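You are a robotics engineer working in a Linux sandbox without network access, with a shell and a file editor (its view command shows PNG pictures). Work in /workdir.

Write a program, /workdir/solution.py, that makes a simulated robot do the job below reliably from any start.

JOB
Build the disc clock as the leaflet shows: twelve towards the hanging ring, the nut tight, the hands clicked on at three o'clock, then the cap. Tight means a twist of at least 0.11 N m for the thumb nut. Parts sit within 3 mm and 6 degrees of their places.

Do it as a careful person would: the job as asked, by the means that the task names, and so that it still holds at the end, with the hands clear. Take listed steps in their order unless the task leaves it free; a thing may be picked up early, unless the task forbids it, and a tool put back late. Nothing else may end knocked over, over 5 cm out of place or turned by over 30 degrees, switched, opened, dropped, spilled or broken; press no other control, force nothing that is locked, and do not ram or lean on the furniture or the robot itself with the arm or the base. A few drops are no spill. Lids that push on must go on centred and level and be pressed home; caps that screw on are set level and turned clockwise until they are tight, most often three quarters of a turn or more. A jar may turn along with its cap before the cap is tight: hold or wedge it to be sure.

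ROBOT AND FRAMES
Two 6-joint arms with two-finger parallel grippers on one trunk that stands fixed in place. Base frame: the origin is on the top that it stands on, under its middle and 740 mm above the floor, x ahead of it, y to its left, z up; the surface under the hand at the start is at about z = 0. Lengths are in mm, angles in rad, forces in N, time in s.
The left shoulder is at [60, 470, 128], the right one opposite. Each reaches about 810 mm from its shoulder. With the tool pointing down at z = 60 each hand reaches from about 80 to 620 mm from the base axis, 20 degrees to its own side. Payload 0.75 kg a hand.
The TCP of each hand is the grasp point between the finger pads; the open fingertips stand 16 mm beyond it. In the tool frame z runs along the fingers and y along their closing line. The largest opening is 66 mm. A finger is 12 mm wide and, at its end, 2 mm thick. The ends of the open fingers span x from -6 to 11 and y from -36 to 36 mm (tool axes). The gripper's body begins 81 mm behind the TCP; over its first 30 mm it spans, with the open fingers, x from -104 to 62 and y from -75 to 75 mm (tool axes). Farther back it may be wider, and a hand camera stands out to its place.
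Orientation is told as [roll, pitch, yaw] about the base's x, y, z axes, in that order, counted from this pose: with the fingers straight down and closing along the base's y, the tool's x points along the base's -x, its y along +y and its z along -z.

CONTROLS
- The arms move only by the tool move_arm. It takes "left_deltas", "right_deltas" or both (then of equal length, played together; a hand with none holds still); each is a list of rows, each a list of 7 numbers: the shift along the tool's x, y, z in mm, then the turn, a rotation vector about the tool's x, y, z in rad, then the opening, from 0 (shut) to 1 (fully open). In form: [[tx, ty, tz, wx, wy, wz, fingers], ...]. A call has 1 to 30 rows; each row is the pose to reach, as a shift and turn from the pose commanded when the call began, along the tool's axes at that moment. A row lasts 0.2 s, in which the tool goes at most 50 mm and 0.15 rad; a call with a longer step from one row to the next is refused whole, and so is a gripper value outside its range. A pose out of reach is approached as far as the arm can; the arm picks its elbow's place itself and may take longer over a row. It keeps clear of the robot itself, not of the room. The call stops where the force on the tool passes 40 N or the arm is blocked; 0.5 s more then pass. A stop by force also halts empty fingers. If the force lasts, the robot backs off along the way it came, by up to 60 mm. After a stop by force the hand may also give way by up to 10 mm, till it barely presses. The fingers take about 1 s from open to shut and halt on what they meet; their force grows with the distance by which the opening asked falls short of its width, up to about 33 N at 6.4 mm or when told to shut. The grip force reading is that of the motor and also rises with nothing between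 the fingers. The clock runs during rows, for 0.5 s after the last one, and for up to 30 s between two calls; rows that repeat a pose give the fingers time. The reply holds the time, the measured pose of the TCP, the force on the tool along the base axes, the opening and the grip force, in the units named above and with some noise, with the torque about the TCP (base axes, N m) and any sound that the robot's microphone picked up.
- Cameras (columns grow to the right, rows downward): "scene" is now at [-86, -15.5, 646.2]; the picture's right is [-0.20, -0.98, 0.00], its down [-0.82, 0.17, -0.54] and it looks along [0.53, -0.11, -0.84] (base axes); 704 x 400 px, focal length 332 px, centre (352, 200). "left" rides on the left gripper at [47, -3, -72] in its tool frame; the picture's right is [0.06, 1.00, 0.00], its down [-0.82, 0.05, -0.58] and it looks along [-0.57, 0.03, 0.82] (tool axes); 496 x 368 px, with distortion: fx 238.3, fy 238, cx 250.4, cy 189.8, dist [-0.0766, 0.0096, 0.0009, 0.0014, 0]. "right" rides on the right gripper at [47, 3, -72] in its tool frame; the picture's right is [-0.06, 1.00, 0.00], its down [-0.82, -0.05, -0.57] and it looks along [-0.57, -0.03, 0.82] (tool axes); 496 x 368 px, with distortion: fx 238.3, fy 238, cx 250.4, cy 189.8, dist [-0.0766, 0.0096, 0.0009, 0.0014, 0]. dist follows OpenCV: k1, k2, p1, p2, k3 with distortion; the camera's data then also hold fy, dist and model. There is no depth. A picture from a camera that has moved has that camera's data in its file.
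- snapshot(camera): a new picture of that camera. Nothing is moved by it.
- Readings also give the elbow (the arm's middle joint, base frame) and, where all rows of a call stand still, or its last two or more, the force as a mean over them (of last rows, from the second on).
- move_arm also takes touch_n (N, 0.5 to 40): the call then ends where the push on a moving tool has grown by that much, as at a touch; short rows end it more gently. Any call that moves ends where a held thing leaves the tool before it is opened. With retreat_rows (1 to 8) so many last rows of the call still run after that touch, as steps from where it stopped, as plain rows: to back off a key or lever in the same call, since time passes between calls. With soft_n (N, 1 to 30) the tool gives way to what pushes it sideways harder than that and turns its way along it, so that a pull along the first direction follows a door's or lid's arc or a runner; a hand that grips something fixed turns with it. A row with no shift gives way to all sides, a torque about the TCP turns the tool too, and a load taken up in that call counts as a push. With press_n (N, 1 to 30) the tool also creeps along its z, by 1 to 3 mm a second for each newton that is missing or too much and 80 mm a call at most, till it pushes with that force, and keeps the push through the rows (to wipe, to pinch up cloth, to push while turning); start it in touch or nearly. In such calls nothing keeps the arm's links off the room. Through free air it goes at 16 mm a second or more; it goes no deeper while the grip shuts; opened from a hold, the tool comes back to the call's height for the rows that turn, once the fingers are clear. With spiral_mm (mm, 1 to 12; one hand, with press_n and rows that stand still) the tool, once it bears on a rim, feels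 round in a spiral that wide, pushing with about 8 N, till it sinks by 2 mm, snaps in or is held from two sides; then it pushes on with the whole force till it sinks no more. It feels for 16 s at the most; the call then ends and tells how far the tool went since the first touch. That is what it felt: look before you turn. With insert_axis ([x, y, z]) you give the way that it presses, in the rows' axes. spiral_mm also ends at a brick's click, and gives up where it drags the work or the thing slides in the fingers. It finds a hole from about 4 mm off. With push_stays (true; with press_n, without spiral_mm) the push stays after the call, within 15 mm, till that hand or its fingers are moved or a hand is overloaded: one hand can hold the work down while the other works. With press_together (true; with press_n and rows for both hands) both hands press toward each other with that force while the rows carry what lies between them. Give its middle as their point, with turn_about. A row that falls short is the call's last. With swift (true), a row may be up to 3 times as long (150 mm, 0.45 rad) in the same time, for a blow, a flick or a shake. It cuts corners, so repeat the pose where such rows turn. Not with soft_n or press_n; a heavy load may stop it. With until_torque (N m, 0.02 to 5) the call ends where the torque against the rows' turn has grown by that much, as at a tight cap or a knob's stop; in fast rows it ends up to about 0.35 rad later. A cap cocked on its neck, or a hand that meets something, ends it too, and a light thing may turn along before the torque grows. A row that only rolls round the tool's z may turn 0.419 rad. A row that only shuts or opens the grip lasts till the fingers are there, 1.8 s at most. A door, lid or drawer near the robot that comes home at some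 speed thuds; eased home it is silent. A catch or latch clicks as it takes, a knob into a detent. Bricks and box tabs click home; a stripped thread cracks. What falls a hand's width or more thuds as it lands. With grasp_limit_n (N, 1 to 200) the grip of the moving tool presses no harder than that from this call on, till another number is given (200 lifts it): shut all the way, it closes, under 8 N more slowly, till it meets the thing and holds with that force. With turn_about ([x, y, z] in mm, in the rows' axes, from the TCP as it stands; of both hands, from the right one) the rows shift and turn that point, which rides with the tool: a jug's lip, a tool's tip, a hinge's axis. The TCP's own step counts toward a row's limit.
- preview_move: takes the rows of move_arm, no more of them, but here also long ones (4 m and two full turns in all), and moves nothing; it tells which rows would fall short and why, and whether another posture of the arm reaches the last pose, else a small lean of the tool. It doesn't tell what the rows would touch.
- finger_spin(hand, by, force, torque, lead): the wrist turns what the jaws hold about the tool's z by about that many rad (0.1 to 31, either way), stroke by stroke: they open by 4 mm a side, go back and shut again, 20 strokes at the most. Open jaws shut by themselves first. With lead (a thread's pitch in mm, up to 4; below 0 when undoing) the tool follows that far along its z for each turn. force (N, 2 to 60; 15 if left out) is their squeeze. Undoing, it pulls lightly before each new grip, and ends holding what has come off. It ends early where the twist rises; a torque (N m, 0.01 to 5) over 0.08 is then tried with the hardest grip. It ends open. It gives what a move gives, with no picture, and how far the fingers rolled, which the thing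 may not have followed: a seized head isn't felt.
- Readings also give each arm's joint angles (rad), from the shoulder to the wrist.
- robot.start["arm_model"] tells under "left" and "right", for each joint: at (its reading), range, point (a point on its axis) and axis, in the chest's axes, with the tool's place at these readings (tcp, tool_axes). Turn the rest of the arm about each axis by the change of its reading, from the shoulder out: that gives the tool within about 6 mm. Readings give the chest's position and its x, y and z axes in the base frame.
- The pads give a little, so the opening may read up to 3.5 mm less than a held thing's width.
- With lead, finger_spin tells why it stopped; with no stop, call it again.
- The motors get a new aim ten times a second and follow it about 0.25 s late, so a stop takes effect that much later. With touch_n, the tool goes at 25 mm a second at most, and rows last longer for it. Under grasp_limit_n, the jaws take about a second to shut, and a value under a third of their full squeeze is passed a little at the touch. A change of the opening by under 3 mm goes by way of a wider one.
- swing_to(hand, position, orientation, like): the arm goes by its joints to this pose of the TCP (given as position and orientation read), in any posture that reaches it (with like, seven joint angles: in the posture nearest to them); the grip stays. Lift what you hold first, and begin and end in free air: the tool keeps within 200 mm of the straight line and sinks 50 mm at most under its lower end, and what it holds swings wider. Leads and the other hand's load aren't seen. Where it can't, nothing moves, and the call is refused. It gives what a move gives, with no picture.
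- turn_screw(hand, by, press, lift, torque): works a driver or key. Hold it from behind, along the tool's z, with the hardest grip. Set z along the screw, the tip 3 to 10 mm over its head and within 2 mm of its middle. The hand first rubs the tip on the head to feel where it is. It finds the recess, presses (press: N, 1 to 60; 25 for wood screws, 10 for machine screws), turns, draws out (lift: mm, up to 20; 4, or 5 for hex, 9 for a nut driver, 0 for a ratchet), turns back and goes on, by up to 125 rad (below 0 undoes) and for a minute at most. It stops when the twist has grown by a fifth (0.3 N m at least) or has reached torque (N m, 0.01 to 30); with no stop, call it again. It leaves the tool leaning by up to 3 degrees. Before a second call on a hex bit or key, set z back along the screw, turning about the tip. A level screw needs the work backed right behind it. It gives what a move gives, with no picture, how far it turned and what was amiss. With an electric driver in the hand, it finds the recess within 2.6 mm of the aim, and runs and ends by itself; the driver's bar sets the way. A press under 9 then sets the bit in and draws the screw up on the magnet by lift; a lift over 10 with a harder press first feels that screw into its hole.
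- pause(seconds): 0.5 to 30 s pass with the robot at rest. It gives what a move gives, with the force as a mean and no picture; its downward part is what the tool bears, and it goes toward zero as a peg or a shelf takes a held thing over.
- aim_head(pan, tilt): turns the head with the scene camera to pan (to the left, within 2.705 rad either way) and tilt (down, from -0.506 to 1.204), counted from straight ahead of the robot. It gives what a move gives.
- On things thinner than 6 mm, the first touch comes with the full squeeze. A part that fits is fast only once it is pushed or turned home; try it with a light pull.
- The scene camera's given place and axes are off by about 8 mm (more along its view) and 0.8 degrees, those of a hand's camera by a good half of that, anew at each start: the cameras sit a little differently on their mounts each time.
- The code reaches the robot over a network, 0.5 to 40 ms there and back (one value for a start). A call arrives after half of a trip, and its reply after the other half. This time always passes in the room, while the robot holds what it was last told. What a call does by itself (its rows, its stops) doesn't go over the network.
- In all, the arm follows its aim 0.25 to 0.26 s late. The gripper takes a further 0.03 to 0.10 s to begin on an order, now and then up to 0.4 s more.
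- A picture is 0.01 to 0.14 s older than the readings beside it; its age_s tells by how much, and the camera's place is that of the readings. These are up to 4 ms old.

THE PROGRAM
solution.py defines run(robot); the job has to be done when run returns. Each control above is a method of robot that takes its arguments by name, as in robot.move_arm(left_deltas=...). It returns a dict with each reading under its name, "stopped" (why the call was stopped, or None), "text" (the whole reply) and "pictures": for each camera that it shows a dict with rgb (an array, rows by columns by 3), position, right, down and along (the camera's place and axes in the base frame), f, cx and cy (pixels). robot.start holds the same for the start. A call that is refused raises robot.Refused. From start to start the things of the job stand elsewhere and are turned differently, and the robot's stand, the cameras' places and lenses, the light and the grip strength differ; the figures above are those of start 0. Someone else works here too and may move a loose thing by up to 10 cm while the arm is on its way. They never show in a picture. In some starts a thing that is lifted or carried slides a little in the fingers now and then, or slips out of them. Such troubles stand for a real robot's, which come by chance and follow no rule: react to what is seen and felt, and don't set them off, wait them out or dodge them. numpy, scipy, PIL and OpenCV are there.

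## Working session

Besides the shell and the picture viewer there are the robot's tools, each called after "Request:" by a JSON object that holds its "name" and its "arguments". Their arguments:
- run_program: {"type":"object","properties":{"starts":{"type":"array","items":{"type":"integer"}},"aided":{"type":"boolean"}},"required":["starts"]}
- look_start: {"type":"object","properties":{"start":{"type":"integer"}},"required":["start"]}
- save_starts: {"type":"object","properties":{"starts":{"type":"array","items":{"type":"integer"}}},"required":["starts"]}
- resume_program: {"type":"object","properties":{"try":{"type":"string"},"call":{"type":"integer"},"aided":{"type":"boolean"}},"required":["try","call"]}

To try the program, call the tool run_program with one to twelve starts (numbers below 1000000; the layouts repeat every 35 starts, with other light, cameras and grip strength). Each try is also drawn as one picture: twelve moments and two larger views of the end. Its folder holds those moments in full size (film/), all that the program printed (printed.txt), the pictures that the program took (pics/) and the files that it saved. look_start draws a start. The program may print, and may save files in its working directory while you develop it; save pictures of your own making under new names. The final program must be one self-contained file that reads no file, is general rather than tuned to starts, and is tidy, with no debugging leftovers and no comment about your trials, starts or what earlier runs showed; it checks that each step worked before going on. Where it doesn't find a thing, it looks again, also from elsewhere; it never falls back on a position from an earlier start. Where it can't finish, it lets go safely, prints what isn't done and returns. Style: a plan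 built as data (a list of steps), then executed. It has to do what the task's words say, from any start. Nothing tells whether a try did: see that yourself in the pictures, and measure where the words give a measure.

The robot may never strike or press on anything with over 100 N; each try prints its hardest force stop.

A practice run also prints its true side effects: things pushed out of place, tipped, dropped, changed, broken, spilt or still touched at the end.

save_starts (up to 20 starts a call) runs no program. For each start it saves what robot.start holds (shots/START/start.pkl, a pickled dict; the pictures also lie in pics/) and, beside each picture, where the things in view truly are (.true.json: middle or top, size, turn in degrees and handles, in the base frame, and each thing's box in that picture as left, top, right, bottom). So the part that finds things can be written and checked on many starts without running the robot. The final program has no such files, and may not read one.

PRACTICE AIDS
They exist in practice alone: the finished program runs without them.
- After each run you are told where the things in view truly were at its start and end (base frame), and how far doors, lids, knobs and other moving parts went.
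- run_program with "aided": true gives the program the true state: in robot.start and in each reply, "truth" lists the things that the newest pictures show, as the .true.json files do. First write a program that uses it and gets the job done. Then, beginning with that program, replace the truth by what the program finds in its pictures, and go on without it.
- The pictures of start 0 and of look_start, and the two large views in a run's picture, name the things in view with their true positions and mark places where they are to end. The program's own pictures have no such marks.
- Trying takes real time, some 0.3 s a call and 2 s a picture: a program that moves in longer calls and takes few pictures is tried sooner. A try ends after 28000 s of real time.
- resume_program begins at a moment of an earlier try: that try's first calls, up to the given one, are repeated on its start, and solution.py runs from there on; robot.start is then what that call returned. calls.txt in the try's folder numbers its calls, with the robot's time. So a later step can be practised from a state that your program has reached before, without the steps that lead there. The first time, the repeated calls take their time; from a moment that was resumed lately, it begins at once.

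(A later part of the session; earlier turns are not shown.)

```bash
cd /workdir && cat src/h_builder.py src/i_plan.py devrun.py build.py
```

```text
# ---------------------------------------------------------------- the work

EASY_REACH = 548.0                   # from the right shoulder to the plaque's middle
HELD_UP = 3.0                        # the force reading above which a part that is lowered has met something
NUT_STROKE = 2.35                    # the wrist rolls from minus this to plus this


class Builder(Scout):
    """Fetches and mounts the parts."""

    def __init__(self, robot):
        super().__init__(robot)
        self.offered, self.clicked = [], []     # the parts that were brought to the clock, and heard to click home
        self.origin = None                      # where the part in hand was taken

    def draw_plaque_near(self):
        """Pulls the plaque by its pocket towards the right arm, if that could hardly reach it."""
        plaque, shoulder = self.room.plaque, self.arms["right"].chain.shoulder
        way = (shoulder - plaque[:3, 3]) * [1, 1, 0]
        if length(way) < EASY_REACH + 8:
            return
        arm, shift = self.use("left"), unit(way) * min(length(way) - EASY_REACH, 44)
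        start = min((level_frame(plaque[:3, 3], np.arctan2(way[1], way[0])) @ grip(15.5, side) for side in (-90, 90)),
                    key=lambda tool: self.room.strain(arm, tool))
        arm.opening = 20
        self.travel(arm, shifted(start, 15 * UP))
        for stretch in (0, length(shift) + 15, length(shift) + 8):
            arm.go(shifted(start, unit(way) * stretch), 5)
        self.survey.reset("plaque", shifted(plaque, shift), 8, 8 * DEG)
        self.let_go(arm)
        arm.opening = FULL_OPENING
        self.view(arm, self.room.plaque[:3, 3], 130, back=35)
        if apart(self.room.plaque[:3, 3], shoulder) > EASY_REACH + 25:
            raise Trouble("the plaque is too far from the right arm")

    # ------------------------------------------------------------ taking parts

    def grasp(self, part, place, grip):
        """The tool's frame for this grip. A round part that leans is taken from straight above."""
        if part.period and 3.5 * DEG < lean(place) < 15 * DEG:
            return place @ grip
        tool = level_frame(placed(place, UP * part.height / 2) - UP * part.height / 2, heading(place)) @ grip
        if part.period or place[2, 3] > self.room.ground(place[:3, 3]) + 4:
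            return tool
        tips = placed(tool, [[x, y * part.width / 2, FINGER_END] for x in (-3, 10) for y in (-1.4, -1, 1, 1.4)])
        return shifted(tool, UP * max(0, (self.room.ground(tips) + 0.3 - tips[:, 2]).max()))

    def choose_grip(self, arm, part, place, picture):
        """The grip that has room at the fingertips and suits the arm both here and at the clock."""
        room = self.room
        beside = [[x, side * (part.width / 2 + y), FINGER_END - 2]
                  for x in range(-5, 13, 2) for y in range(4, 15, 2) for side in (-1, 1)]

        def cost(grip):
            tool, end = self.grasp(part, place, grip), room.seat(part) @ grip
            total = room.strain(arm, tool) + room.strain(arm, shifted(tool, 25 * UP))
            if part.period > np.pi:
                total += room.strain(arm, end) + room.strain(arm, raised(end, CARRY))
                total += 8 * abs(np.sin(tool_yaw(grip))) * (part is not DIAL)
            if not part.period:
                total += 150 * picture.clutter(placed(tool, beside))
                if lean(place) > 10 * DEG:
                    total += 300 * (place[:3, 2] @ tool[:3, 1] / np.sin(lean(place))) ** 2
            return total

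        best = min(part.grips, key=cost)
        if cost(best) == np.inf:
            raise Trouble(f"the {part.name} is out of reach")
        return best

    def pick_up(self, arm, part, rough, picture):
        """Takes the part that the picture shows at rough, and lifts it a little."""
        grip = self.choose_grip(arm, part, rough, picture)
        arm.opening = min(part.width + 15, FULL_OPENING)
        self.travel(arm, self.grasp(part, rough, grip) @ frame((0, 0, -part.height - 12)))
        place = self.locate(part, self.look(arm), [rough] + self.room.resting(part, rough), 3)
        if place is None:
            raise Trouble(f"the {part.name} is no longer where it was seen")
        if not part.period:
            place = turned(place, heading(rough) - heading(place))
        tool = self.grasp(part, place, grip)
        arm.come_down(tool, part.height + 4)
        held = inverse(arm.tool) @ place
        held[1, 3] = (inverse(tool) @ place)[1, 3]
        arm.grip(0)
        self.survey.loosen("board", [1, 1, 0.5 * DEG])
        if abs(arm.width + 1 - part.width) > 3.5:
            raise Trouble(f"the fingers did not get hold of the {part.name}")
        arm.load, arm.held, self.origin = part, held, place
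        arm.go(tool @ frame((0, 0, -14)), 4)
        self.check_hold(arm, arm.look())

    def check_hold(self, arm, picture):
        """Finds in the picture where the load sits in the fingers now."""
        part, mount = arm.load, self.survey.mount(arm.side)
        self.check_width(arm)
        turns = np.arange(-9, 10, 3) * DEG if part.period > np.pi else [0]
        fit = part.shape.fit(picture, mount, [turned(arm.held, angle) for angle in turns], (3, 8),
                             [2, 0.8, 0.8, 0.015, 0.03, 0.05])
        if fit.quality < 0.85:
            guesses = [nudged(fit.frame, np.array([0, 0, sunk, 0, pitch * DEG, 0]))
                       for sunk in (-2, 1, 4, 7) for pitch in range(-30, 31, 6)]
            slid = part.shape.fit(picture, mount, guesses, (3, 22), [2, 0.8, 3, 0.015, 0.1, 0.05], tries=3)
            fit = slid if slid.quality > fit.quality + 0.12 else fit
        if fit.quality < 0.4:
            raise Trouble(f"the {part.name} does not show in the fingers")
        arm.held = fit.frame
        if lean(arm.held) > (12 if part.period else 7) * DEG:
            raise Trouble(f"the {part.name} does not sit straight in the fingers")

    def check_width(self, arm):
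        part = arm.load
        if arm.width < part.width - 5:
            arm.load = None
            raise Trouble(f"the {part.name} slipped out of the fingers")

    def lay_down(self, arm):
        """Puts the load on a free, flat spot near where it was taken."""
        part, room, home = arm.load, self.room, self.origin[:3, 3]
        if apart(home, room.plaque[:3, 3]) < PLAQUE_HALF:
            home = np.array(OPEN_SPACE[arm.side])
        picture = self.view(arm, home, CARRY, roll=arm.joints[5])
        self.check_width(arm)
        here, best = arm.tool, (np.inf, None)
        middle = placed(here @ arm.held, UP * part.height / 2)
        above = max(here[2, 3] - middle[2] + part.height / 2, FINGER_END) + 0.5
        disc = at_height(np.vstack([circle(radius, 16)[0] for radius in np.linspace(3, part.extent + 12, 6)]), 0)
        for shift in np.vstack([at_height(circle(distance, 12)[0], 0) for distance in (10, 35, 60, 85, 120)]):
            area = middle * [1, 1, 0] + shift + disc
            ground = room.ground(area)
            if np.ptp(ground) == 0 and ground[0] <= BOARD_TOP and room.may_lie(area).all():
                tool = shifted(here, shift + UP * (ground[0] + above - here[2, 3]))
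                cost = 200 * picture.clutter(area + ground[0] * UP) + room.strain(arm, tool) + length(shift) / 20
                best = min(best, (cost, tool), key=lambda each: each[0])
        if best[1] is None:
            raise Trouble(f"there is no free spot for the {part.name}")
        hover = part.extent * np.sin(lean(arm.held)) + 8
        self.travel(arm, shifted(best[1], (hover + 8) * UP))
        arm.come_down(best[1], hover)
        self.let_go(arm)

    def let_go(self, arm):
        """Stops pressing, opens the fingers a little and lifts them."""
        arm.load = None
        if abs(arm.push_back) > HELD_UP:
            arm.push(0)
        if arm.opening == 0:
            arm.grip(arm.width + 11)
        arm.go(shifted(arm.tool, 18 * UP), 5)

    def recover(self):
        """After trouble: lays down what is carried and lifts the hands."""
        for arm in self.arms.values():
            if arm.load:
                self.lay_down(arm)
            elif arm.tool[2, 3] < CARRY - 20:
                self.let_go(arm)

    def clear_hands(self):
        for arm in self.arms.values():
            self.park(arm)

    # ------------------------------------------------------------ mounting parts

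    def mount(self, part, finish=None):
        """Fetches the part, puts it on the clock and checks that it is there. finish is done before letting go."""
        arm = self.use(part.hand)
        place, picture = self.inspect(arm, part) if part in self.offered else (None, None)
        if not self.is_placed(part, place):
            self.pick_up(arm, part, *((place, picture) if place is not None else self.find(arm, part)))
            self.put_on(arm, part)
            if finish:
                finish(self, arm)
            self.let_go(arm)
            place, _ = self.inspect(arm, part)
        if not self.is_placed(part, place):
            raise Trouble(f"the {part.name} is not in its place")
        if part.click and part not in self.clicked:
            self.press_on_top(arm, part, place)
        self.room.built.append(part)

    def is_placed(self, part, place):
        if place is None:
            return False
        off = inverse(self.room.seat(part)) @ place
        return (length(off[:2, 3]) < 5 and off[2, 3] < part.slack and lean(off) < 6 * DEG
                and abs(heading(off)) < 4.5 * DEG)

    def put_on(self, arm, part):
        """Carries the load to the clock and lowers it into its place."""
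        def goal(height, spin):
            return shifted(turned(self.room.seat(part), spin), UP * (height - part.seat)) @ inverse(arm.held)

        def strain(spin):
            return sum(self.room.strain(arm, raised(goal(part.seat, spin), height), -NUT_STROKE * (part is NUT))
                       for height in (0, CARRY))

        spin = min(np.arange(0, 2 * np.pi - 0.01, part.period or 15 * DEG), key=strain)
        for _ in range(3):
            self.travel(arm, raised(goal(part.entry + 12, spin), CARRY - 14))
            self.offered.append(part)
            picture = self.look(arm)
            self.check_hold(arm, picture)
            if "plaque" in picture.landmarks and apart(arm.tool[:3, 3], goal(0, spin)[:3, 3]) < 9:
                break
        else:
            raise Trouble("the plaque does not show under the hand")

        def posture(height):
            return arm.reach(goal(min(height, part.entry - 1), spin), above=max(height - part.entry + 1, 0))

        arm.follow(arm.line(goal(part.entry + 12, spin), 8, arm.joints), trust=0)
        arm.land(posture(part.entry + 4), arm.held[:3, 3], 0.6, 6)
        self.survey.loosen("plaque", [2, 2, 2 * DEG])
        self.lower(arm, part, posture)
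        arm.load = None

    def lower(self, arm, part, posture):
        """Goes down step by step through the postures, and wiggles where the load is held up."""
        level, snaps, wiggles = part.entry + 4, self.link.snaps, [1.5, 2.2, 3.0, 3.0]
        floor = part.seat + max(0, FINGER_END - arm.held[2, 3]) + 7 * (part is NUT)
        while level > floor - 14:
            self.check_width(arm)
            spot = placed(arm.tool, arm.held[:3, 3])
            if spot[2] < floor + 1.2 or spot[2] < floor + 3.5 and arm.push_back > HELD_UP or self.link.snaps > snaps:
                if not part.click or self.click_home(arm, part, snaps) or spot[2] < floor + 1.5:
                    return
            if arm.push_back < HELD_UP:
                arm.creep(posture(level - part.step) - posture(level))
                level -= part.step
            elif wiggles:
                arm.wiggle(spot - self.room.plaque[:3, 3], wiggles.pop(0))
            else:
                break
        raise Trouble(f"the {part.name} does not go on")

    def click_home(self, arm, part, snaps):
        """Presses, and tells whether a snap was heard since there were so many."""
        for share in (0.7, 1.0):
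            arm.push(share * part.click)
            if self.link.snaps > snaps:
                self.clicked.append(part)
                return True
        return False

    def press_on_top(self, arm, part, place):
        """Clicks a part home that lies in its place already."""
        arm.opening, snaps = 0.6 * part.width, self.link.snaps
        tool = min((place @ grip for grip in part.grips), key=lambda each: self.room.strain(arm, each))
        tool[2, 3] = part.seat + part.height + FINGER_END
        self.travel(arm, shifted(tool, 20 * UP))
        arm.come_down(tool, 12)
        clicked = self.click_home(arm, part, snaps)
        self.let_go(arm)
        if not clicked:
            raise Trouble(f"the {part.name} does not click home")

    def seat_dial(self):
        """Pushes the dial by its rim till its hole drops over the spacer's collar. On the collar it lies aslant."""
        arm = self.use(DIAL.hand)
        for _ in range(5):
            dial, _ = self.inspect(arm, DIAL)
            if dial is None:
                raise Trouble("the dial does not show on the clock")
            off = (self.room.plaque - dial)[:3, 3] * [1, 1, 0]
            if lean(dial) < 1.3 * DEG and length(off) < 1.3:
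                return
            way = unit(off - 40 * dial[:3, 2] * [1, 1, 0])
            rim = level_frame((dial[:3, 3] - DIAL_RADIUS * way) * [1, 1, 0], np.arctan2(way[1], way[0]))
            faces = [(rim @ grip(31, degrees, np.array([-depth, 0, 0]), along), penalty) for degrees, along, depth, penalty
                     in ((180, 0, 9.2, 0), (0, 0, 2.8, 2), (90, 3.5, 4, 4), (-90, 3.5, 4, 4))]
            touch = min(faces, key=lambda face: self.room.strain(arm, face[0]) + face[1])[0]
            arm.opening = 0
            self.travel(arm, shifted(touch, -7 * way))
            arm.go(shifted(touch, (length(off) + 1.2) * way), 1.5)
            arm.go(shifted(touch, -7 * way), 4)
            self.survey.loosen("plaque", [2, 2, 1 * DEG])
        raise Trouble("the dial does not drop over the spacer's collar")

    # ------------------------------------------------------------ the nut

    def take_nut(self, arm, roll, along, tips):
        """Grips the nut on its thread, with the wrist at this roll and the fingertips at this height."""
        def goal():
            return arm.frame_at(self.room.plaque[:3, 3] + UP * (tips + FINGER_END), roll) @ frame((-along, 0, 0))

        self.survey.loosen("plaque", [1.5, 1.5, 2 * DEG])
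        if arm.opening == 0 and along < PAD_MIDDLE:
            arm.push(0)
            arm.grip(NUT.width + 11)
            arm.roll(roll - arm.joints[5])
            self.look(arm)
            arm.go(goal(), 2)
        else:
            if arm.opening == 0:
                self.let_go(arm)
            arm.opening = NUT.width + 15
            self.travel(arm, shifted(goal(), 22 * UP))
            self.look(arm)
            arm.come_down(goal(), 14)
        arm.grip(0)
        if abs(arm.width + 1 - NUT.width) > 2:
            raise Trouble("the fingers did not get hold of the nut")

    def turn_nut(self, arm):
        """One stroke, pressing so that the plaque stays put. Tells whether the nut resisted."""
        arm.push(4.5)
        return bool(arm.roll(NUT_STROKE - arm.joints[5], 0.25, until_torque=0.1))

    def run_nut_down(self):
        arm = self.use(NUT.hand)
        for stroke in range(14):
            self.take_nut(arm, -NUT_STROKE, 1.5, 44.0)
            if self.turn_nut(arm):
                return
        raise Trouble("the nut does not run down")

    def tighten_nut(self):
        arm = self.use(NUT.hand)
        self.take_nut(arm, -0.5, 3.5, 42.5)
        arm.push(5)
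        for _ in range(14):
            arm.roll(0.04)
        arm.roll(-0.02)
        self.let_go(arm)
        self.inspect(arm, DIAL)


# ---------------------------------------------------------------- the plan

ATTEMPTS = 6
LEFT_VIEWS = [("plaque", 170, 0), ("plaque", 120, 1.5), ("plaque", 120, -1.5)]
RIGHT_VIEWS = [("board", 190, 0), ("board", 130, 1.5), ("plaque", 120, 1.2), ("plaque", 120, -1.2)]
PLAN = [
    ("find the plaque and the parts board", Builder.take_bearings, ()),
    ("calibrate the left arm", Builder.calibrate, ("left", LEFT_VIEWS)),
    ("bring the plaque within reach", Builder.draw_plaque_near, ()),
    ("calibrate the right arm", Builder.calibrate, ("right", RIGHT_VIEWS)),
    ("find the hanging ring", Builder.find_ring, ()),
    ("press the movement into the plaque", Builder.mount, (MOVEMENT,)),
    ("put the spacer on", Builder.mount, (SPACER,)),
    ("lay the dial on, twelve towards the ring", Builder.mount, (DIAL,)),
    ("centre the dial on the spacer", Builder.seat_dial, ()),
    ("put the washer on", Builder.mount, (WASHER,)),
    ("start the nut on its thread", Builder.mount, (NUT, Builder.turn_nut)),
    ("screw the nut down", Builder.run_nut_down, ()),
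    ("tighten the nut", Builder.tighten_nut, ()),
    ("click the hour hand on at three", Builder.mount, (HOUR_HAND,)),
    ("click the minute hand on at twelve", Builder.mount, (MINUTE_HAND,)),
    ("press the cap on", Builder.mount, (CAP,)),
    ("take the hands clear", Builder.clear_hands, ()),
]


def perform(builder, action, arguments):
    """Does a step, and begins it anew after trouble. Returns the last trouble if it does not work out."""
    trouble = None
    for _ in range(ATTEMPTS):
        try:
            if trouble:
                builder.recover()
            action(builder, *arguments)
            return None
        except Trouble as error:
            trouble = error
    return trouble


def run(robot):
    builder = Builder(robot)
    for number, (_, action, arguments) in enumerate(PLAN):
        trouble = perform(builder, action, arguments)
        if trouble:
            perform(builder, Builder.recover, ())
            perform(builder, Builder.clear_hands, ())
            print(f"Gave up: {trouble}.")
            print("Not done: " + "; ".join(name for name, *_ in PLAN[number:-1]) + ".")
            return
    print("The clock is built.")
"""dev wrapper: logs calls, pictures and fits; saves the state before each step"""
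import pickle,time,traceback,functools,copy,numpy as np,cv2
import lib
from lib import *
from dbg import tframe,truthplace
np.set_printoptions(precision=1,suppress=True,linewidth=200)
NAMES={'movement':'clock movement','spacer':'rubber spacer','dial':'painted dial','washer':'brass washer','nut':'thumb nut','hour hand':'hour hand','minute hand':'minute hand','cap':'centre cap'}
PARTS={p.name:p for p in (MOVEMENT,SPACER,DIAL,WASHER,NUT,HOUR_HAND,MINUTE_HAND,CAP)}
G=dict(troubles=[],depth=0,pics=[],spy=None,log=None)
def log(*a): G['log'].write(f"{G['spy'].n:4d} "+' '*G['depth']+' '.join(str(x) for x in a)+'\n'); G['log'].flush()
def fr(f): return 'None' if f is None else f"{f[:3,3]} y{heading(f)/DEG:.1f} t{lean(f)/DEG:.1f}"
def tr(n):
    t=G['spy'].T.get(NAMES.get(n,n)); return '' if t is None else f"<{tframe(t)[:3,3]} y{heading(tframe(t))/DEG:.0f} t{t['tilt']}>"
class Spy:
    def __init__(s,robot):
        s.r=robot; s.start=robot.start; s.Refused=robot.Refused; s.T={}; s.calls=[]; s.n=0; s.note(robot.start)
    def note(s,r):
        for t in r.get('truth',[]): s.T[t['name']]=t
    def __getattr__(s,k):
        f=getattr(s.r,k)
        def g(**a):
            r=f(**a); s.n+=1
            if k=='snapshot': s.note(r)
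            s.calls.append((s.n,k,a,{q:v for q,v in r.items() if q not in('pictures','truth')}))
            for l in r['text'].split('\n'):
                if l.startswith(('heard','stopped')) or 'short' in l: log('!!',l[:150])
            return r
        return g
def wrap(cls,name,fmt=None,enter=None):
    f=getattr(cls,name)
    @functools.wraps(f)
    def g(self,*a,**k):
        if enter: log(name,'>',enter(self,*a,**k))
        G['depth']+=1
        try: r=f(self,*a,**k)
        finally: G['depth']-=1
        if fmt: log(name,fmt(self,r,*a,**k))
        return r
    setattr(cls,name,g)
def e6(arm,goal): d=difference(goal,arm.tool); return f"{d[:3]} {d[3:]/DEG}"
def keep(p):
    if not any(p is q for q in G['pics'][-3:]): p.n=G['spy'].n; p.fits=[]; p.truth=dict(G['spy'].T); G['pics'].append(p)
def reg(s,r,p,*a): keep(p)
_r=Survey.register
def _reg(s,p,*a): _r(s,p,*a); (keep(p) if not hasattr(p,'n') else 0); p.mount=None if p.name=='scene' else s.mount(p.name)
Survey.register=_reg
def _sl(s,r,p): p.plaque=s.place('plaque'); p.board=s.place('board'); return f"#{p.n} {p.name} {p.landmarks} {'MISSING '+str(r) if r else ''} pl {fr(p.plaque)} {tr('clock plaque')}"
wrap(Survey,'sight_landmarks',_sl)
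wrap(Survey,'measure_fingers',lambda s,r,p:f"{s.mounted} {s.x[s.index[p.name]][8:11]}")
def _fit(s,r,p,eye,g,*a,**k):
    if hasattr(p,'fits'): p.fits.append((np.vstack([e.found for _,e in r.edges]),r.frame,r.quality))
    return f"#{getattr(p,'n',0)} {fr(r.frame)} q{r.quality:.2f} s{r.surprise:.0f}"
wrap(Shape,'fit',_fit)
wrap(Probe,'search',lambda s,r,p,*a,**k:f"#{p.n} "+' '.join(f"{a:.2f}{f[:2,3].round()}" for a,f in r))
wrap(Scout,'travel',lambda s,r,arm,g:f"{arm.side} {g[:3,3]} J5 {arm.joints[5]:.2f} err {difference(g,arm.tool)[:3]} clr {s.room.clearance(arm,arm.joints):.0f} w{arm.width}")
wrap(Scout,'locate',lambda s,r,part,p,*a:f"{part.name} {fr(r)} {tr(part.name)}"+('' if r is None else f" probe {part.probe.score(p,r):.2f}"))
wrap(Builder,'check_hold',lambda s,r,arm,p:f"{fr(arm.held)} w{arm.width}",lambda s,arm,p:f"was {fr(arm.held)} truth-in-tool {placed(inverse(arm.tool),tframe(G['spy'].T[NAMES[arm.load.name]])[:3,3]) if NAMES[arm.load.name] in G['spy'].T else ''} {tr(arm.load.name)}")
wrap(Scout,'inspect',lambda s,r,arm,part:f"{part.name} {fr(None if r[0] is None else inverse(s.room.seat(part))@r[0])} {tr(part.name)} {tr('clock plaque')}")
for n in ('pick_up','put_on','lower','press_on_top'): wrap(Builder,n,None,lambda s,arm,part,*a:part.name)
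wrap(Builder,'lay_down',None,lambda s,arm:arm.load.name)
_ti=Trouble.__init__
def _tinit(s,*a):
    _ti(s,*a); import sys
    if sys._getframe(1).f_code.co_name!='reach' or sys._getframe(3).f_code.co_name!='travel': log('TROUBLE',*a); G['troubles'].append(f"{G['spy'].n}:{a[0]}")
Trouble.__init__=_tinit
def st(arm):
    t=arm.tool; pl=arm.survey.place('plaque')[:3,3]
    if arm.load: where=f"part {placed(t,arm.held[:3,3])-pl}"
    else: p=placed(t,[0,0,16]); where=f"tip {p-pl if apart(p,pl)<30 else p}"
    return f"{where} F{arm.push_back:.1f} T{arm.twist:.2f} w{arm.width}"
wrap(Arm,'land',lambda s,r,end,pt,*a:f"{placed(s.tool,pt)-placed(s.survey.tool(s.side,end),pt)} {st(s)}")
wrap(Arm,'go',lambda s,r,g,*a,**k:f"err {difference(g,s.tool)[:3]} {st(s)}")
wrap(Arm,'come_down',lambda s,r,g,*a,**k:f"err {difference(g,s.tool)[:3]} {st(s)}")
for n in ('push','wiggle','grip'): wrap(Arm,n,lambda s,r,a,*b,**k:f"{np.round(a,1)} {b if b else ''} {st(s)}")
wrap(Arm,'roll',lambda s,r,a,*b,**k:f"{a:.2f} {st(s)} J5 {s.joints[5]:.3f} lag {(s.aim[5]-s.joints[5])/DEG:.2f}")
_c=Arm.creep
def _creep(s,*a,**k):
    r=_c(s,*a,**k)
    import sys
    if sys._getframe(1).f_code.co_name=='lower': log('step',st(s))
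    return r
Arm.creep=_creep
def save_state(b,k):
    P=lambda v:[p.name for p in v]
    arms={s:{q:(v.name if q=='load' and v else v) for q,v in a.__dict__.items() if q not in('link','survey','chain')} for s,a in b.arms.items()}
    room={q:v for q,v in b.room.__dict__.items() if q not in('link','survey','built')}
    rest={q:v for q,v in b.__dict__.items() if q not in('survey','room','arms','link','offered','clicked')}
    pickle.dump(dict(S=b.survey,arms=arms,room=room,built=P(b.room.built),offered=P(b.offered),clicked=P(b.clicked),rest=rest,n=G['spy'].n,T=G['spy'].T),open(f'step{k}.pkl','wb'))
def load_state(spy,path):
    d=pickle.load(open(path,'rb')); b=Builder.__new__(Builder); b.survey=d['S']; b.__dict__.update(d['rest']); b.link=Link(spy)
    P=lambda k:[PARTS[n] for n in d.get(k,[])]
    b.room=Room(b.link,b.survey); b.room.__dict__.update(d['room']); b.room.built=P('built'); b.offered=P('offered'); b.clicked=P('clicked'); b.arms={}
    for s,v in d['arms'].items():
        a=Arm.__new__(Arm); a.load=a.held=None; a.push_back=0; a.lead=np.zeros(6); a.__dict__.update(v); a.load=PARTS.get(a.load); a.link,a.survey,a.chain=b.link,b.survey,b.survey.chains[s]; b.arms[s]=a
    if 'sought' not in b.__dict__: b.sought=set(PARTS); b.origin=None; b.survey.mounted={'left','right'}
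    spy.n=d['n']; spy.T.update(d['T']); return b
def dump():
    out=[]
    for p in G['pics']:
        q=copy.copy(p); q.__dict__.pop('edge_maps',None); q.rgb=p.rgb.astype('u1'); out.append(q)
    pickle.dump((out,G['spy'].calls),open('log.pkl','wb'))
def main(robot,first=0,last=99,state=None,extra=None):
    spy=G['spy']=Spy(robot); G['log']=open('log.txt','w'); t0=time.time()
    b=Builder(spy) if state is None else load_state(spy,f'/workdir/runs/{state}/step{first}.pkl')
    marks=[]
    try:
        for k,(name,action,args) in enumerate(lib.PLAN):
            if first<=k<=last:
                save_state(b,k); log('=====',k,name); marks.append(f'{k}@{spy.n}')
                t=lib.perform(b,action,args)
                if t: raise t
        save_state(b,last+1); marks.append(f'end@{spy.n}')
        if extra: extra(b)
        print('OK',' '.join(marks))
    except Exception as e:
        log(traceback.format_exc()); print('FAIL',repr(e),' '.join(marks),spy.n)
    finally: dump(); print(G['troubles'][:12],'real',round(time.time()-t0),'cpu',round(time.process_time()))
import glob,sys
parts=sorted(glob.glob('/workdir/src/*.py'))
text=''.join(open(p).read() for p in parts)
open('/workdir/lib.py','w').write(text)
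if 'final' in sys.argv: open('/workdir/solution.py','w').write(text)
```

```bash
cd /workdir && cat lg.py && python3 lg.py 025_start8 195 331 'search| fit|sight_l|travel' 170 | cut -c1-170 | head -150
```

```text
import sys,re
run,a,b=sys.argv[1],int(sys.argv[2]),int(sys.argv[3]); drop=sys.argv[4] if len(sys.argv)>4 else 'zzzz'; w=int(sys.argv[5]) if len(sys.argv)>5 else 150
steps=[]
def flush():
    global steps
    if steps: print('   steps',' '.join(steps)); steps=[]
for l in open(f'/workdir/runs/{run}/log.txt'):
    try: n=int(l[:4])
    except ValueError: n=a
    if a<=n<=b and not re.search(drop,l):
        m=re.search(r'step part \[(.*?)\] F(\S+)',l)
        if m: x=m[1].split(); steps.append(f"({x[0]},{x[1]},{x[2]} F{m[2]})"); continue
        flush(); l=re.sub(r' +',' ',l.strip()).replace('[ ','[').replace(' ]',']').replace('sight_landmarks','lm').replace("'",''); print(l[:w])
flush()
195 inspect washer [-0.8 -0.8 2.] y-0.0 t0.8 <[174. 28. 38.] y-8 t0> <[175. 28.1 0.] y6 t0>
195 ===== 10 start the nut on its thread
197 locate nut [187. -265.4 8.8] y-0.0 t0.3 <[188. -267. 9.] y28 t0> probe 1.00
197 pick_up > nut
199 locate nut [187.1 -265.5 8.8] y0.0 t0.6 <[188. -267. 9.] y28 t0> probe 1.00
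202 land [-0.3 -0.3 -0.2] tip [187.3 -264.9 24.] F1.2 T-0.01 w38.9
204 come_down err [-0.8 -1. -0.2] tip [186.7 -265.6 10.6] F0.9 T0.05 w38.9
205 grip 0 tip [186.2 -265.4 10.5] F0.7 T-0.00 w22.9
206 go err [1.1 0.8 3.3] part [14.9 -294. 26.4] F-1.7 T0.05 w22.9
207 check_hold > was [-0.3 -0. 17.8] y-121.0 t0.6 truth-in-tool [0.5 -1.8 17.2] <[190. -265. 27.] y28 t1>
207 check_hold [-0.4 -0.2 17.8] y-121.0 t0.6 w22.9
207 put_on > nut
210 check_hold > was [-0.4 -0.2 17.8] y-121.0 t0.6 truth-in-tool [-0.7 1.7 17.7] <[178. 29. 87.] y-177 t0>
210 check_hold [-0.5 -0.2 17.8] y-121.0 t0.6 w22.9
214 land [-0. -0.5 0.4] part [0.1 -0. 77.4] F0.8 T-0.01 w22.9
214 lower > nut
   steps (0.9,-2.8,71.1 F0.2) (1.2,-1.7,70.7 F0.7) (1.5,-0.8,69. F1.0) (1.6,-0.7,67.5 F0.9) (1.7,-0.4,64.5 F1.1) (1.6,-0.3,62.7 F1.1) (1.7,-0.8,59.7 F1.3) (1.6,-0.5,58.7 
227 wiggle [1.6 -0.2 50.7] (1.5,) part [1.5 -3.2 46.7] F4.3 T-0.09 w22.9
228 push 4.5 tip [2.1 -3. 48.4] F7.0 T-0.00 w22.9
229 roll 4.73 tip [2.3 -3.1 46.4] F6.2 T-0.06 w22.9 J5 2.341 lag 0.57
230 push 0 tip [2.1 -3.6 46.4] F-2.1 T0.04 w22.9
231 grip 33.9 tip [2.3 -3.7 46.5] F-0.6 T-0.02 w34.0
232 go err [0.4 1.3 -0.3] tip [2.7 -2.4 64.2] F-1.8 T0.01 w34.0
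234 inspect nut [-0.4 0.6 7.2] y0.0 t0.4 <[176. 25. 46.] y-89 t0> <[176. 25.1 0.] y6 t0>
234 ===== 11 screw the nut down
238 land [0.5 -0.1 -0.4] tip [-0.8 -0.9 57.6] F0.9 T0.04 w38.9
241 come_down err [0.8 0.5 0.] tip [-0.4 -0.3 44.] F0.8 T-0.00 w38.9
242 grip 0 tip [-0.5 -0.5 42.7] F2.3 T0.02 w22.9
243 push 4.5 tip [-0.5 -0.5 42.7] F7.5 T0.02 w22.9
244 roll 4.67 tip [0.7 -1.5 41.4] F10.0 T-0.06 w22.9 J5 2.343 lag 0.40
245 push 0 tip [0.2 -1.9 41.5] F-2.3 T0.02 w22.9
246 grip 34.5 tip [0.3 -1.3 41.3] F-0.5 T-0.02 w35.1
247 roll -4.69 tip [1. -0.8 43.1] F-0.4 T0.08 w35.1 J5 -2.339 lag -0.60
249 go err [0. 1. -0.4] tip [-1.3 0.1 43.6] F-0.5 T-0.05 w35.1
250 grip 0 tip [-1.4 -1. 43.5] F-0.2 T0.01 w22.9
251 push 4.5 tip [-1.4 -1.1 43.4] F8.6 T-0.00 w22.9
252 !! heard: pop
252 roll 4.67 tip [0.2 -2.9 41.9] F8.2 T-0.04 w22.9 J5 2.342 lag 0.38
253 push 0 tip [0. -2.2 44.7] F-0.2 T0.01 w22.9
254 grip 34.5 tip [0.4 -2.2 44.8] F-0.3 T0.01 w34.8
255 roll -4.69 tip [0.3 -1.4 43.2] F0.0 T0.04 w34.8 J5 -2.342 lag -0.43
257 go err [1.5 -0. -0.5] tip [0.3 -0.9 43.5] F-0.5 T-0.07 w34.8
258 grip 0 tip [0.2 -1. 43.6] F-0.0 T-0.01 w22.9
259 push 4.5 tip [-0.4 -1. 42.] F5.8 T0.01 w22.9
260 roll 4.67 tip [0.1 -1.6 40.6] F6.4 T-0.07 w22.9 J5 2.342 lag 0.50
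261 push 0 tip [0. -1.2 43.] F0.2 T0.04 w22.9
262 grip 34.5 tip [0.8 -0.2 44.3] F-0.5 T-0.01 w34.8
263 roll -4.69 tip [0.3 1.3 43.2] F0.7 T0.03 w34.8 J5 -2.341 lag -0.47
265 go err [0.3 1.4 -1.2] tip [-1.1 0.6 42.8] F-0.6 T-0.04 w34.8
266 grip 0 tip [-0.7 0.5 42.9] F-0.0 T-0.04 w22.6
267 push 4.5 tip [-0.5 -0.4 41.3] F5.8 T0.01 w22.6
268 roll 4.67 tip [0.3 -0.9 39.6] F7.5 T-0.05 w22.6 J5 2.341 lag 0.46
269 push 0 tip [0. -0.8 41.] F0.1 T0.01 w22.6
270 grip 34.5 tip [0.4 0.9 41.1] F0.2 T-0.02 w34.4
271 roll -4.69 tip [0.5 0.1 41.] F-0.1 T0.05 w34.4 J5 -2.342 lag -0.46
273 go err [0.9 0.7 -0.7] tip [-0.4 -0.1 43.3] F-0.8 T-0.05 w34.4
274 grip 0 tip [-0.5 -0.2 43.4] F0.1 T-0.03 w22.6
275 push 4.5 tip [-1.1 -0.9 42.2] F7.6 T0.03 w22.6
276 !! heard: snap
276 roll 4.67 tip [0.5 -1.5 41.1] F6.0 T-0.09 w22.6 J5 2.347 lag 0.15
277 push 0 tip [-0.6 -2.6 41.7] F0.1 T-0.01 w22.6
278 grip 34.5 tip [-0.2 -1.5 42.4] F-0.7 T0.02 w34.4
279 roll -4.70 tip [0.7 0.5 43.3] F0.3 T0.02 w34.4 J5 -2.346 lag -0.30
281 go err [0.5 0.9 -0.2] tip [-0.8 0.1 43.8] F-0.4 T-0.03 w34.4
282 grip 0 tip [-1.1 -0.4 43.5] F-0.3 T-0.02 w22.6
283 push 4.5 tip [-1.3 -0.7 43.4] F8.4 T-0.02 w22.6
284 roll 4.67 tip [0.4 -1. 42.5] F9.5 T-0.02 w22.6 J5 2.342 lag 0.28
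285 push 0 tip [-0.1 -0.6 42.9] F-0.1 T0.05 w22.6
286 grip 34.5 tip [0.2 -0.7 43.6] F-1.6 T-0.04 w34.4
287 roll -4.69 tip [0.3 0.8 43.9] F-0.1 T0.04 w34.4 J5 -2.346 lag -0.21
289 go err [1.1 0.4 0.1] tip [-0.1 -0.4 44.1] F-0.7 T-0.03 w34.4
290 grip 0 tip [-0.2 -0.6 44.2] F-0.2 T0.01 w22.6
291 push 4.5 tip [-0.3 -0.6 44.2] F6.9 T-0.02 w22.6
292 roll 4.67 tip [0.7 -1.5 42.8] F5.3 T-0.04 w22.6 J5 2.341 lag 0.44
293 push 0 tip [0.2 -2.1 42.9] F-0.1 T0.02 w22.6
294 grip 34.5 tip [-0.8 -1.4 43.] F-0.6 T0.09 w34.4
295 roll -4.69 tip [0.8 -1.3 44.1] F-0.1 T0.05 w34.4 J5 -2.344 lag -0.50
297 go err [-0.9 1.4 0.2] tip [-2.2 0.5 44.2] F-0.8 T-0.04 w34.4
298 grip 0 tip [-2.9 0.1 44.1] F-0.2 T-0.06 w22.6
299 push 4.5 tip [-3. 0.1 44.1] F5.3 T-0.01 w22.6
300 !! stopped in row 3 (right hand): the torque grew by the amount asked; the commanded pose is now the measured one
300 roll 4.67 tip [-3.1 1. 44.] F0.3 T0.16 w22.6 J5 -1.914 lag 0.00
300 ===== 12 tighten the nut
301 grip 33.6 tip [-3.7 1.4 44.] F0.2 T0.04 w33.7
302 go err [-0.1 -0.3 -1.8] tip [-3.8 1. 60.2] F-1.7 T0.04 w33.7
306 land [0.8 -0.3 -0.4] tip [-0.2 3.1 56.1] F0.8 T0.03 w38.5
309 come_down err [1.5 0.4 -0.6] tip [0.5 3.8 41.9] F1.4 T-0.03 w38.5
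310 grip 0 tip [0.2 3.1 41.] F2.4 T0.04 w22.6
311 push 5 tip [0.1 3.2 41.1] F7.8 T0.09 w22.6
312 roll 0.04 tip [0.3 2.9 40.9] F6.0 T-0.00 w22.6 J5 -0.457 lag 1.01
313 roll 0.04 tip [0.4 2.9 40.6] F7.5 T-0.06 w22.6 J5 -0.417 lag 1.02
314 roll 0.04 tip [0.4 2.9 40.2] F8.2 T-0.06 w22.6 J5 -0.376 lag 0.97
315 roll 0.04 tip [0.5 2.9 40.] F7.8 T-0.18 w22.6 J5 -0.342 lag 1.29
316 roll 0.04 tip [0.6 3.2 39.9] F9.0 T-0.23 w22.6 J5 -0.297 lag 1.00
317 roll 0.04 tip [0.3 2.1 40.] F7.0 T-0.28 w22.6 J5 -0.261 lag 1.27
318 roll 0.04 tip [0.3 2.3 40.] F7.1 T-0.25 w22.6 J5 -0.222 lag 1.34
319 roll 0.04 tip [0.3 2.4 39.9] F7.0 T-0.25 w22.6 J5 -0.183 lag 1.34
320 roll 0.04 tip [0.3 2.5 40.] F5.8 T-0.23 w22.9 J5 -0.143 lag 1.35
321 roll 0.04 tip [0.5 2.8 40.] F6.9 T-0.21 w22.9 J5 -0.097 lag 1.05
322 roll 0.04 tip [0.4 2.5 40.] F6.8 T-0.23 w22.9 J5 -0.063 lag 1.39
323 roll 0.04 tip [0.6 2.7 40.] F6.8 T-0.25 w22.9 J5 -0.021 lag 1.23
324 roll 0.04 tip [0.9 2.9 39.9] F7.0 T-0.19 w22.9 J5 0.017 lag 1.35
325 roll 0.04 tip [0.3 1.8 40.1] F5.2 T-0.22 w22.9 J5 0.060 lag 1.20
326 roll -0.02 tip [0.3 1.8 40.1] F6.8 T0.06 w22.9 J5 0.058 lag 0.17
327 push 0 tip [-0.3 0.4 39.8] F-2.3 T-0.00 w22.9
328 grip 33.9 tip [-0.2 0.6 40.] F-0.9 T0.03 w34.0
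329 go err [-0.1 -0.6 1.] tip [-0.3 -0.1 59.] F-1.7 T0.01 w34.0
331 inspect dial [-0.8 0.3 -0.3] y-2.2 t0.1 <[166. 14. 37.] y1 t0> <[167. 14.5 0.] y3 t0>
```

```bash
cd /workdir && grep -h "heard" runs/02*/log.txt | sed 's/^ *[0-9]* *//' | sort | uniq -c; grep -h "heard" runs/025*/log.txt; grep -rh "heard" runs/*/printed.txt | cut -c1-140 | sed 's/.*heard/heard/' | sort | uniq -c | sort -rn | head -20; python3 lg.py 025_start8 20 148 'search| fit|sight_l|travel' 170 | cut -c1-170 | head -90
```

```text
      2 !! heard: pop
      6 !! heard: snap
  53    !! heard: snap
  54    !! heard: snap
  46    !! heard: snap
 252  !! heard: pop
 276  !! heard: snap
      4 heard: snap
      1 heard: pop [172.7  33.4  64.3] 22.9 [-0.5 -0.7  3.4] 0.08 -84.0 47.0 -85.0 -84.0 [172.  33.]
      1 [-0.1  1.   0.7] [ 0.2 -0.1  0.1] [0.23 0.7  3.71] spacer [172.0, 34.0, 56.0] y124.0 t1 [51.0, 60.0] right joints allow a turn about the too
23 ===== 4 find the hanging ring
23 ===== 5 press the movement into the plaque
25 locate movement [282. -112.5 9.5] y71.8 t0.4 <[281. -113. 9.] y-108 t0> probe 1.00
25 pick_up > movement
27 locate movement [281.3 -112.1 9.3] y71.8 t0.3 <[281. -113. 9.] y-108 t0> probe 0.97
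28 land [-0.4 0.2 -0.7] tip [278. -111. 39.1] F1.1 T0.01 w65.9
30 come_down err [-0.2 -0.3 -0.1] tip [278.3 -111.5 19.7] F1.2 T0.08 w65.9
31 grip 0 tip [278.6 -112. 19.6] F2.0 T-0.01 w55.1
32 go err [0.3 -0.2 0.1] part [108.1 -147. 23.5] F-2.7 T-0.02 w55.1
33 check_hold > was [3.1 -0. 26.4] y-89.9 t0.3 truth-in-tool [2.6 0.7 26.9] <[281. -113. 23.] y-108 t0>
33 check_hold [2.8 -0.1 26.2] y-89.8 t0.2 w55.1
33 put_on > movement
35 check_hold > was [2.8 -0.1 26.2] y-89.8 t0.2 truth-in-tool [5. 1.8 26.5] <[172. 33. 73.] y-173 t0>
35 check_hold [2.9 -0.1 26.2] y-89.8 t0.3 w55.1
40 land [-0.6 0.2 -0.2] part [-0.3 1.2 23.7] F0.3 T-0.03 w55.1
40 lower > movement
   steps (-0.1,0.4,21.5 F0.6) (0.9,-1.6,19.3 F0.2) (0.8,-0.8,18.2 F2.0) (0.3,-0.1,15.3 F1.9) (0.3,-0.4,13.2 F3.2)
46 !! heard: snap
46 push 9.8 part [-0. -0.2 12.2] F12.2 T0.02 w55.1
47 push 0 tip [-0.3 1.8 22.6] F-2.3 T-0.00 w55.1
48 grip 66.1 tip [-0.1 1.9 22.6] F-0.9 T-0.06 w65.9
49 go err [0. 0.4 0.6] tip [-0.1 2.3 41.2] F-1.4 T0.02 w65.9
51 inspect movement [-0.3 -1. 2.] y-0.1 t0.4 <[172. 31. 12.] y-174 t0> <[172. 31.1 0.] y6 t0>
51 ===== 6 put the spacer on
53 locate spacer [367.6 -266.3 0.8] y-0.0 t0.2 <[367. -266. 0.] y79 t0> probe 0.96
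53 pick_up > spacer
55 locate spacer [367.7 -266.4 0.1] y-0.0 t0.4 <[367. -266. 0.] y79 t0> probe 0.97
56 land [-1. 0.2 0.1] tip [369.7 -266.3 14.2] F1.4 T0.05 w47.0
59 come_down err [-2. -0.9 -1.4] tip [368.6 -267.4 0.6] F1.9 T-0.07 w47.0
60 grip 0 tip [368.1 -266.7 0.7] F1.9 T-0.05 w30.3
61 go err [1.2 1.9 3.4] part [197.2 -297.6 18.9] F-1.9 T-0.00 w30.3
62 check_hold > was [0.9 0. 16.6] y-179.5 t0.7 truth-in-tool [0.8 0.5 16.5] <[371. -264. 19.] y79 t0>
62 check_hold [0.2 -0.1 16.8] y-179.5 t1.1 w30.3
62 put_on > spacer
65 check_hold > was [0.2 -0.1 16.8] y-179.5 t1.1 truth-in-tool [2.7 1.3 16.1] <[172. 30. 86.] y161 t1>
65 check_hold [0.2 -0.1 17.] y-179.5 t1.2 w30.3
72 land [0.9 0.3 -0.5] part [1.1 0.8 76.5] F1.1 T-0.01 w30.3
72 lower > spacer
   steps (1.,-0.4,74. F1.1) (0.8,-1.4,71.2 F0.3) (1.1,-0.8,70.2 F0.8) (1.1,-1.2,66.7 F0.7) (1.3,-0.5,65.2 F0.8) (1.3,-0.8,62.1 F0.9) (1.2,-1.2,58.7 F0.8) (1.4,-0.6,57.9 F
85 wiggle [1.9 0.3 50.] (1.5,) part [-0.6 -5.8 43.] F0.3 T0.03 w28.9
   steps (-0.3,-5.2,42.8 F0.9) (0.2,-3.9,42.1 F2.2) (-0.,-3.4,40.3 F2.3) (-0.1,-3.4,38.4 F2.4) (-0.,-2.9,36.2 F2.0) (0.3,-2.6,33.3 F1.9) (0.1,-2.4,30.4 F1.5) (0.2,-2.5,28
94 push 0 tip [0.2 -1.8 30.5] F-0.2 T-0.02 w28.9
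95 grip 39.9 tip [0.4 -0.9 30.2] F-0.1 T-0.04 w40.0
96 go err [0.1 1.1 0.7] tip [0.5 0.1 48.9] F-1.7 T0.01 w40.0
98 inspect spacer [0.3 0.8 -1.] y-0.0 t1.6 <[173. 32. 29.] y146 t0> <[173. 31.1 0.] y6 t0>
98 ===== 7 lay the dial on, twelve towards the ring
101 locate dial [138.9 237.7 28.9] y52.4 t0.2 <[139. 235. 30.] y52 t0> probe 0.84
101 pick_up > dial
103 locate dial [138.3 238.3 29.3] y52.6 t0.4 <[139. 235. 30.] y52 t0> probe 0.73
106 land [-1. 0.3 0.4] tip [170.1 276.5 47.9] F1.6 T-0.01 w25.9
108 come_down err [0.8 0.9 0.8] tip [171.9 277.1 33.3] F1.5 T-0.00 w25.9
109 grip 0 tip [171.8 277.4 32.8] F2.5 T0.02 w9.6
110 go err [-0.2 -0.4 2.2] part [-35.4 204.6 44.9] F-2.0 T-0.01 w9.6
111 check_hold > was [3. -50. 19.9] y90.0 t0.4 truth-in-tool [1.4 -52.4 18.8] <[138. 235. 46.] y52 t0>
111 check_hold [3.1 -50.5 19.3] y90.2 t0.8 w9.6
111 put_on > dial
113 check_hold > was [3.1 -50.5 19.3] y90.2 t0.8 truth-in-tool [1.3 -50.7 20.2] <[172. 33. 85.] y6 t1>
113 check_hold [3.1 -50.5 19.3] y90.1 t1.0 w9.6
120 land [-0.4 0.5 0.2] part [-0.2 -0. 77.] F0.7 T-0.06 w9.6
120 lower > dial
   steps (-0.1,-0.,75.2 F1.0) (0.5,2.8,69.8 F0.1) (0.5,2.5,68.8 F0.4) (1.,1.4,67.4 F0.8) (1.4,0.4,65.2 F1.1) (1.5,0.3,62.1 F1.2) (1.1,0.8,60. F1.1) (1.3,0.9,57. F1.1) (1.
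137 grip 20.6 tip [226.2 37. 39.9] F1.4 T0.01 w20.7
138 go err [0.3 -0.8 -0.5] tip [226.5 36.3 57.4] F-1.7 T-0.00 w20.7
140 inspect dial [1.9 1.1 0.5] y-0.6 t2.8 <[175. 32. 34.] y6 t3> <[173. 31.1 0.] y6 t0>
140 ===== 8 centre the dial on the spacer
142 inspect dial [2. 1.1 0.5] y-0.6 t2.9 <[175. 32. 34.] y6 t3> <[173. 31.1 0.] y6 t0>
145 go err [0.5 0. -0.7] tip [231.7 68.8 30.3] F0.1 T0.04 w0.0
146 go err [-0.8 -0.2 0.3] tip [239.4 73.9 31.3] F-0.9 T-0.02 w0.0
148 inspect dial [-1. -0. -0.4] y-2.2 t0.2 <[172. 31. 37.] y4 t0> <[173. 31.1 0.] y6 t0>
148 ===== 9 put the washer on
```

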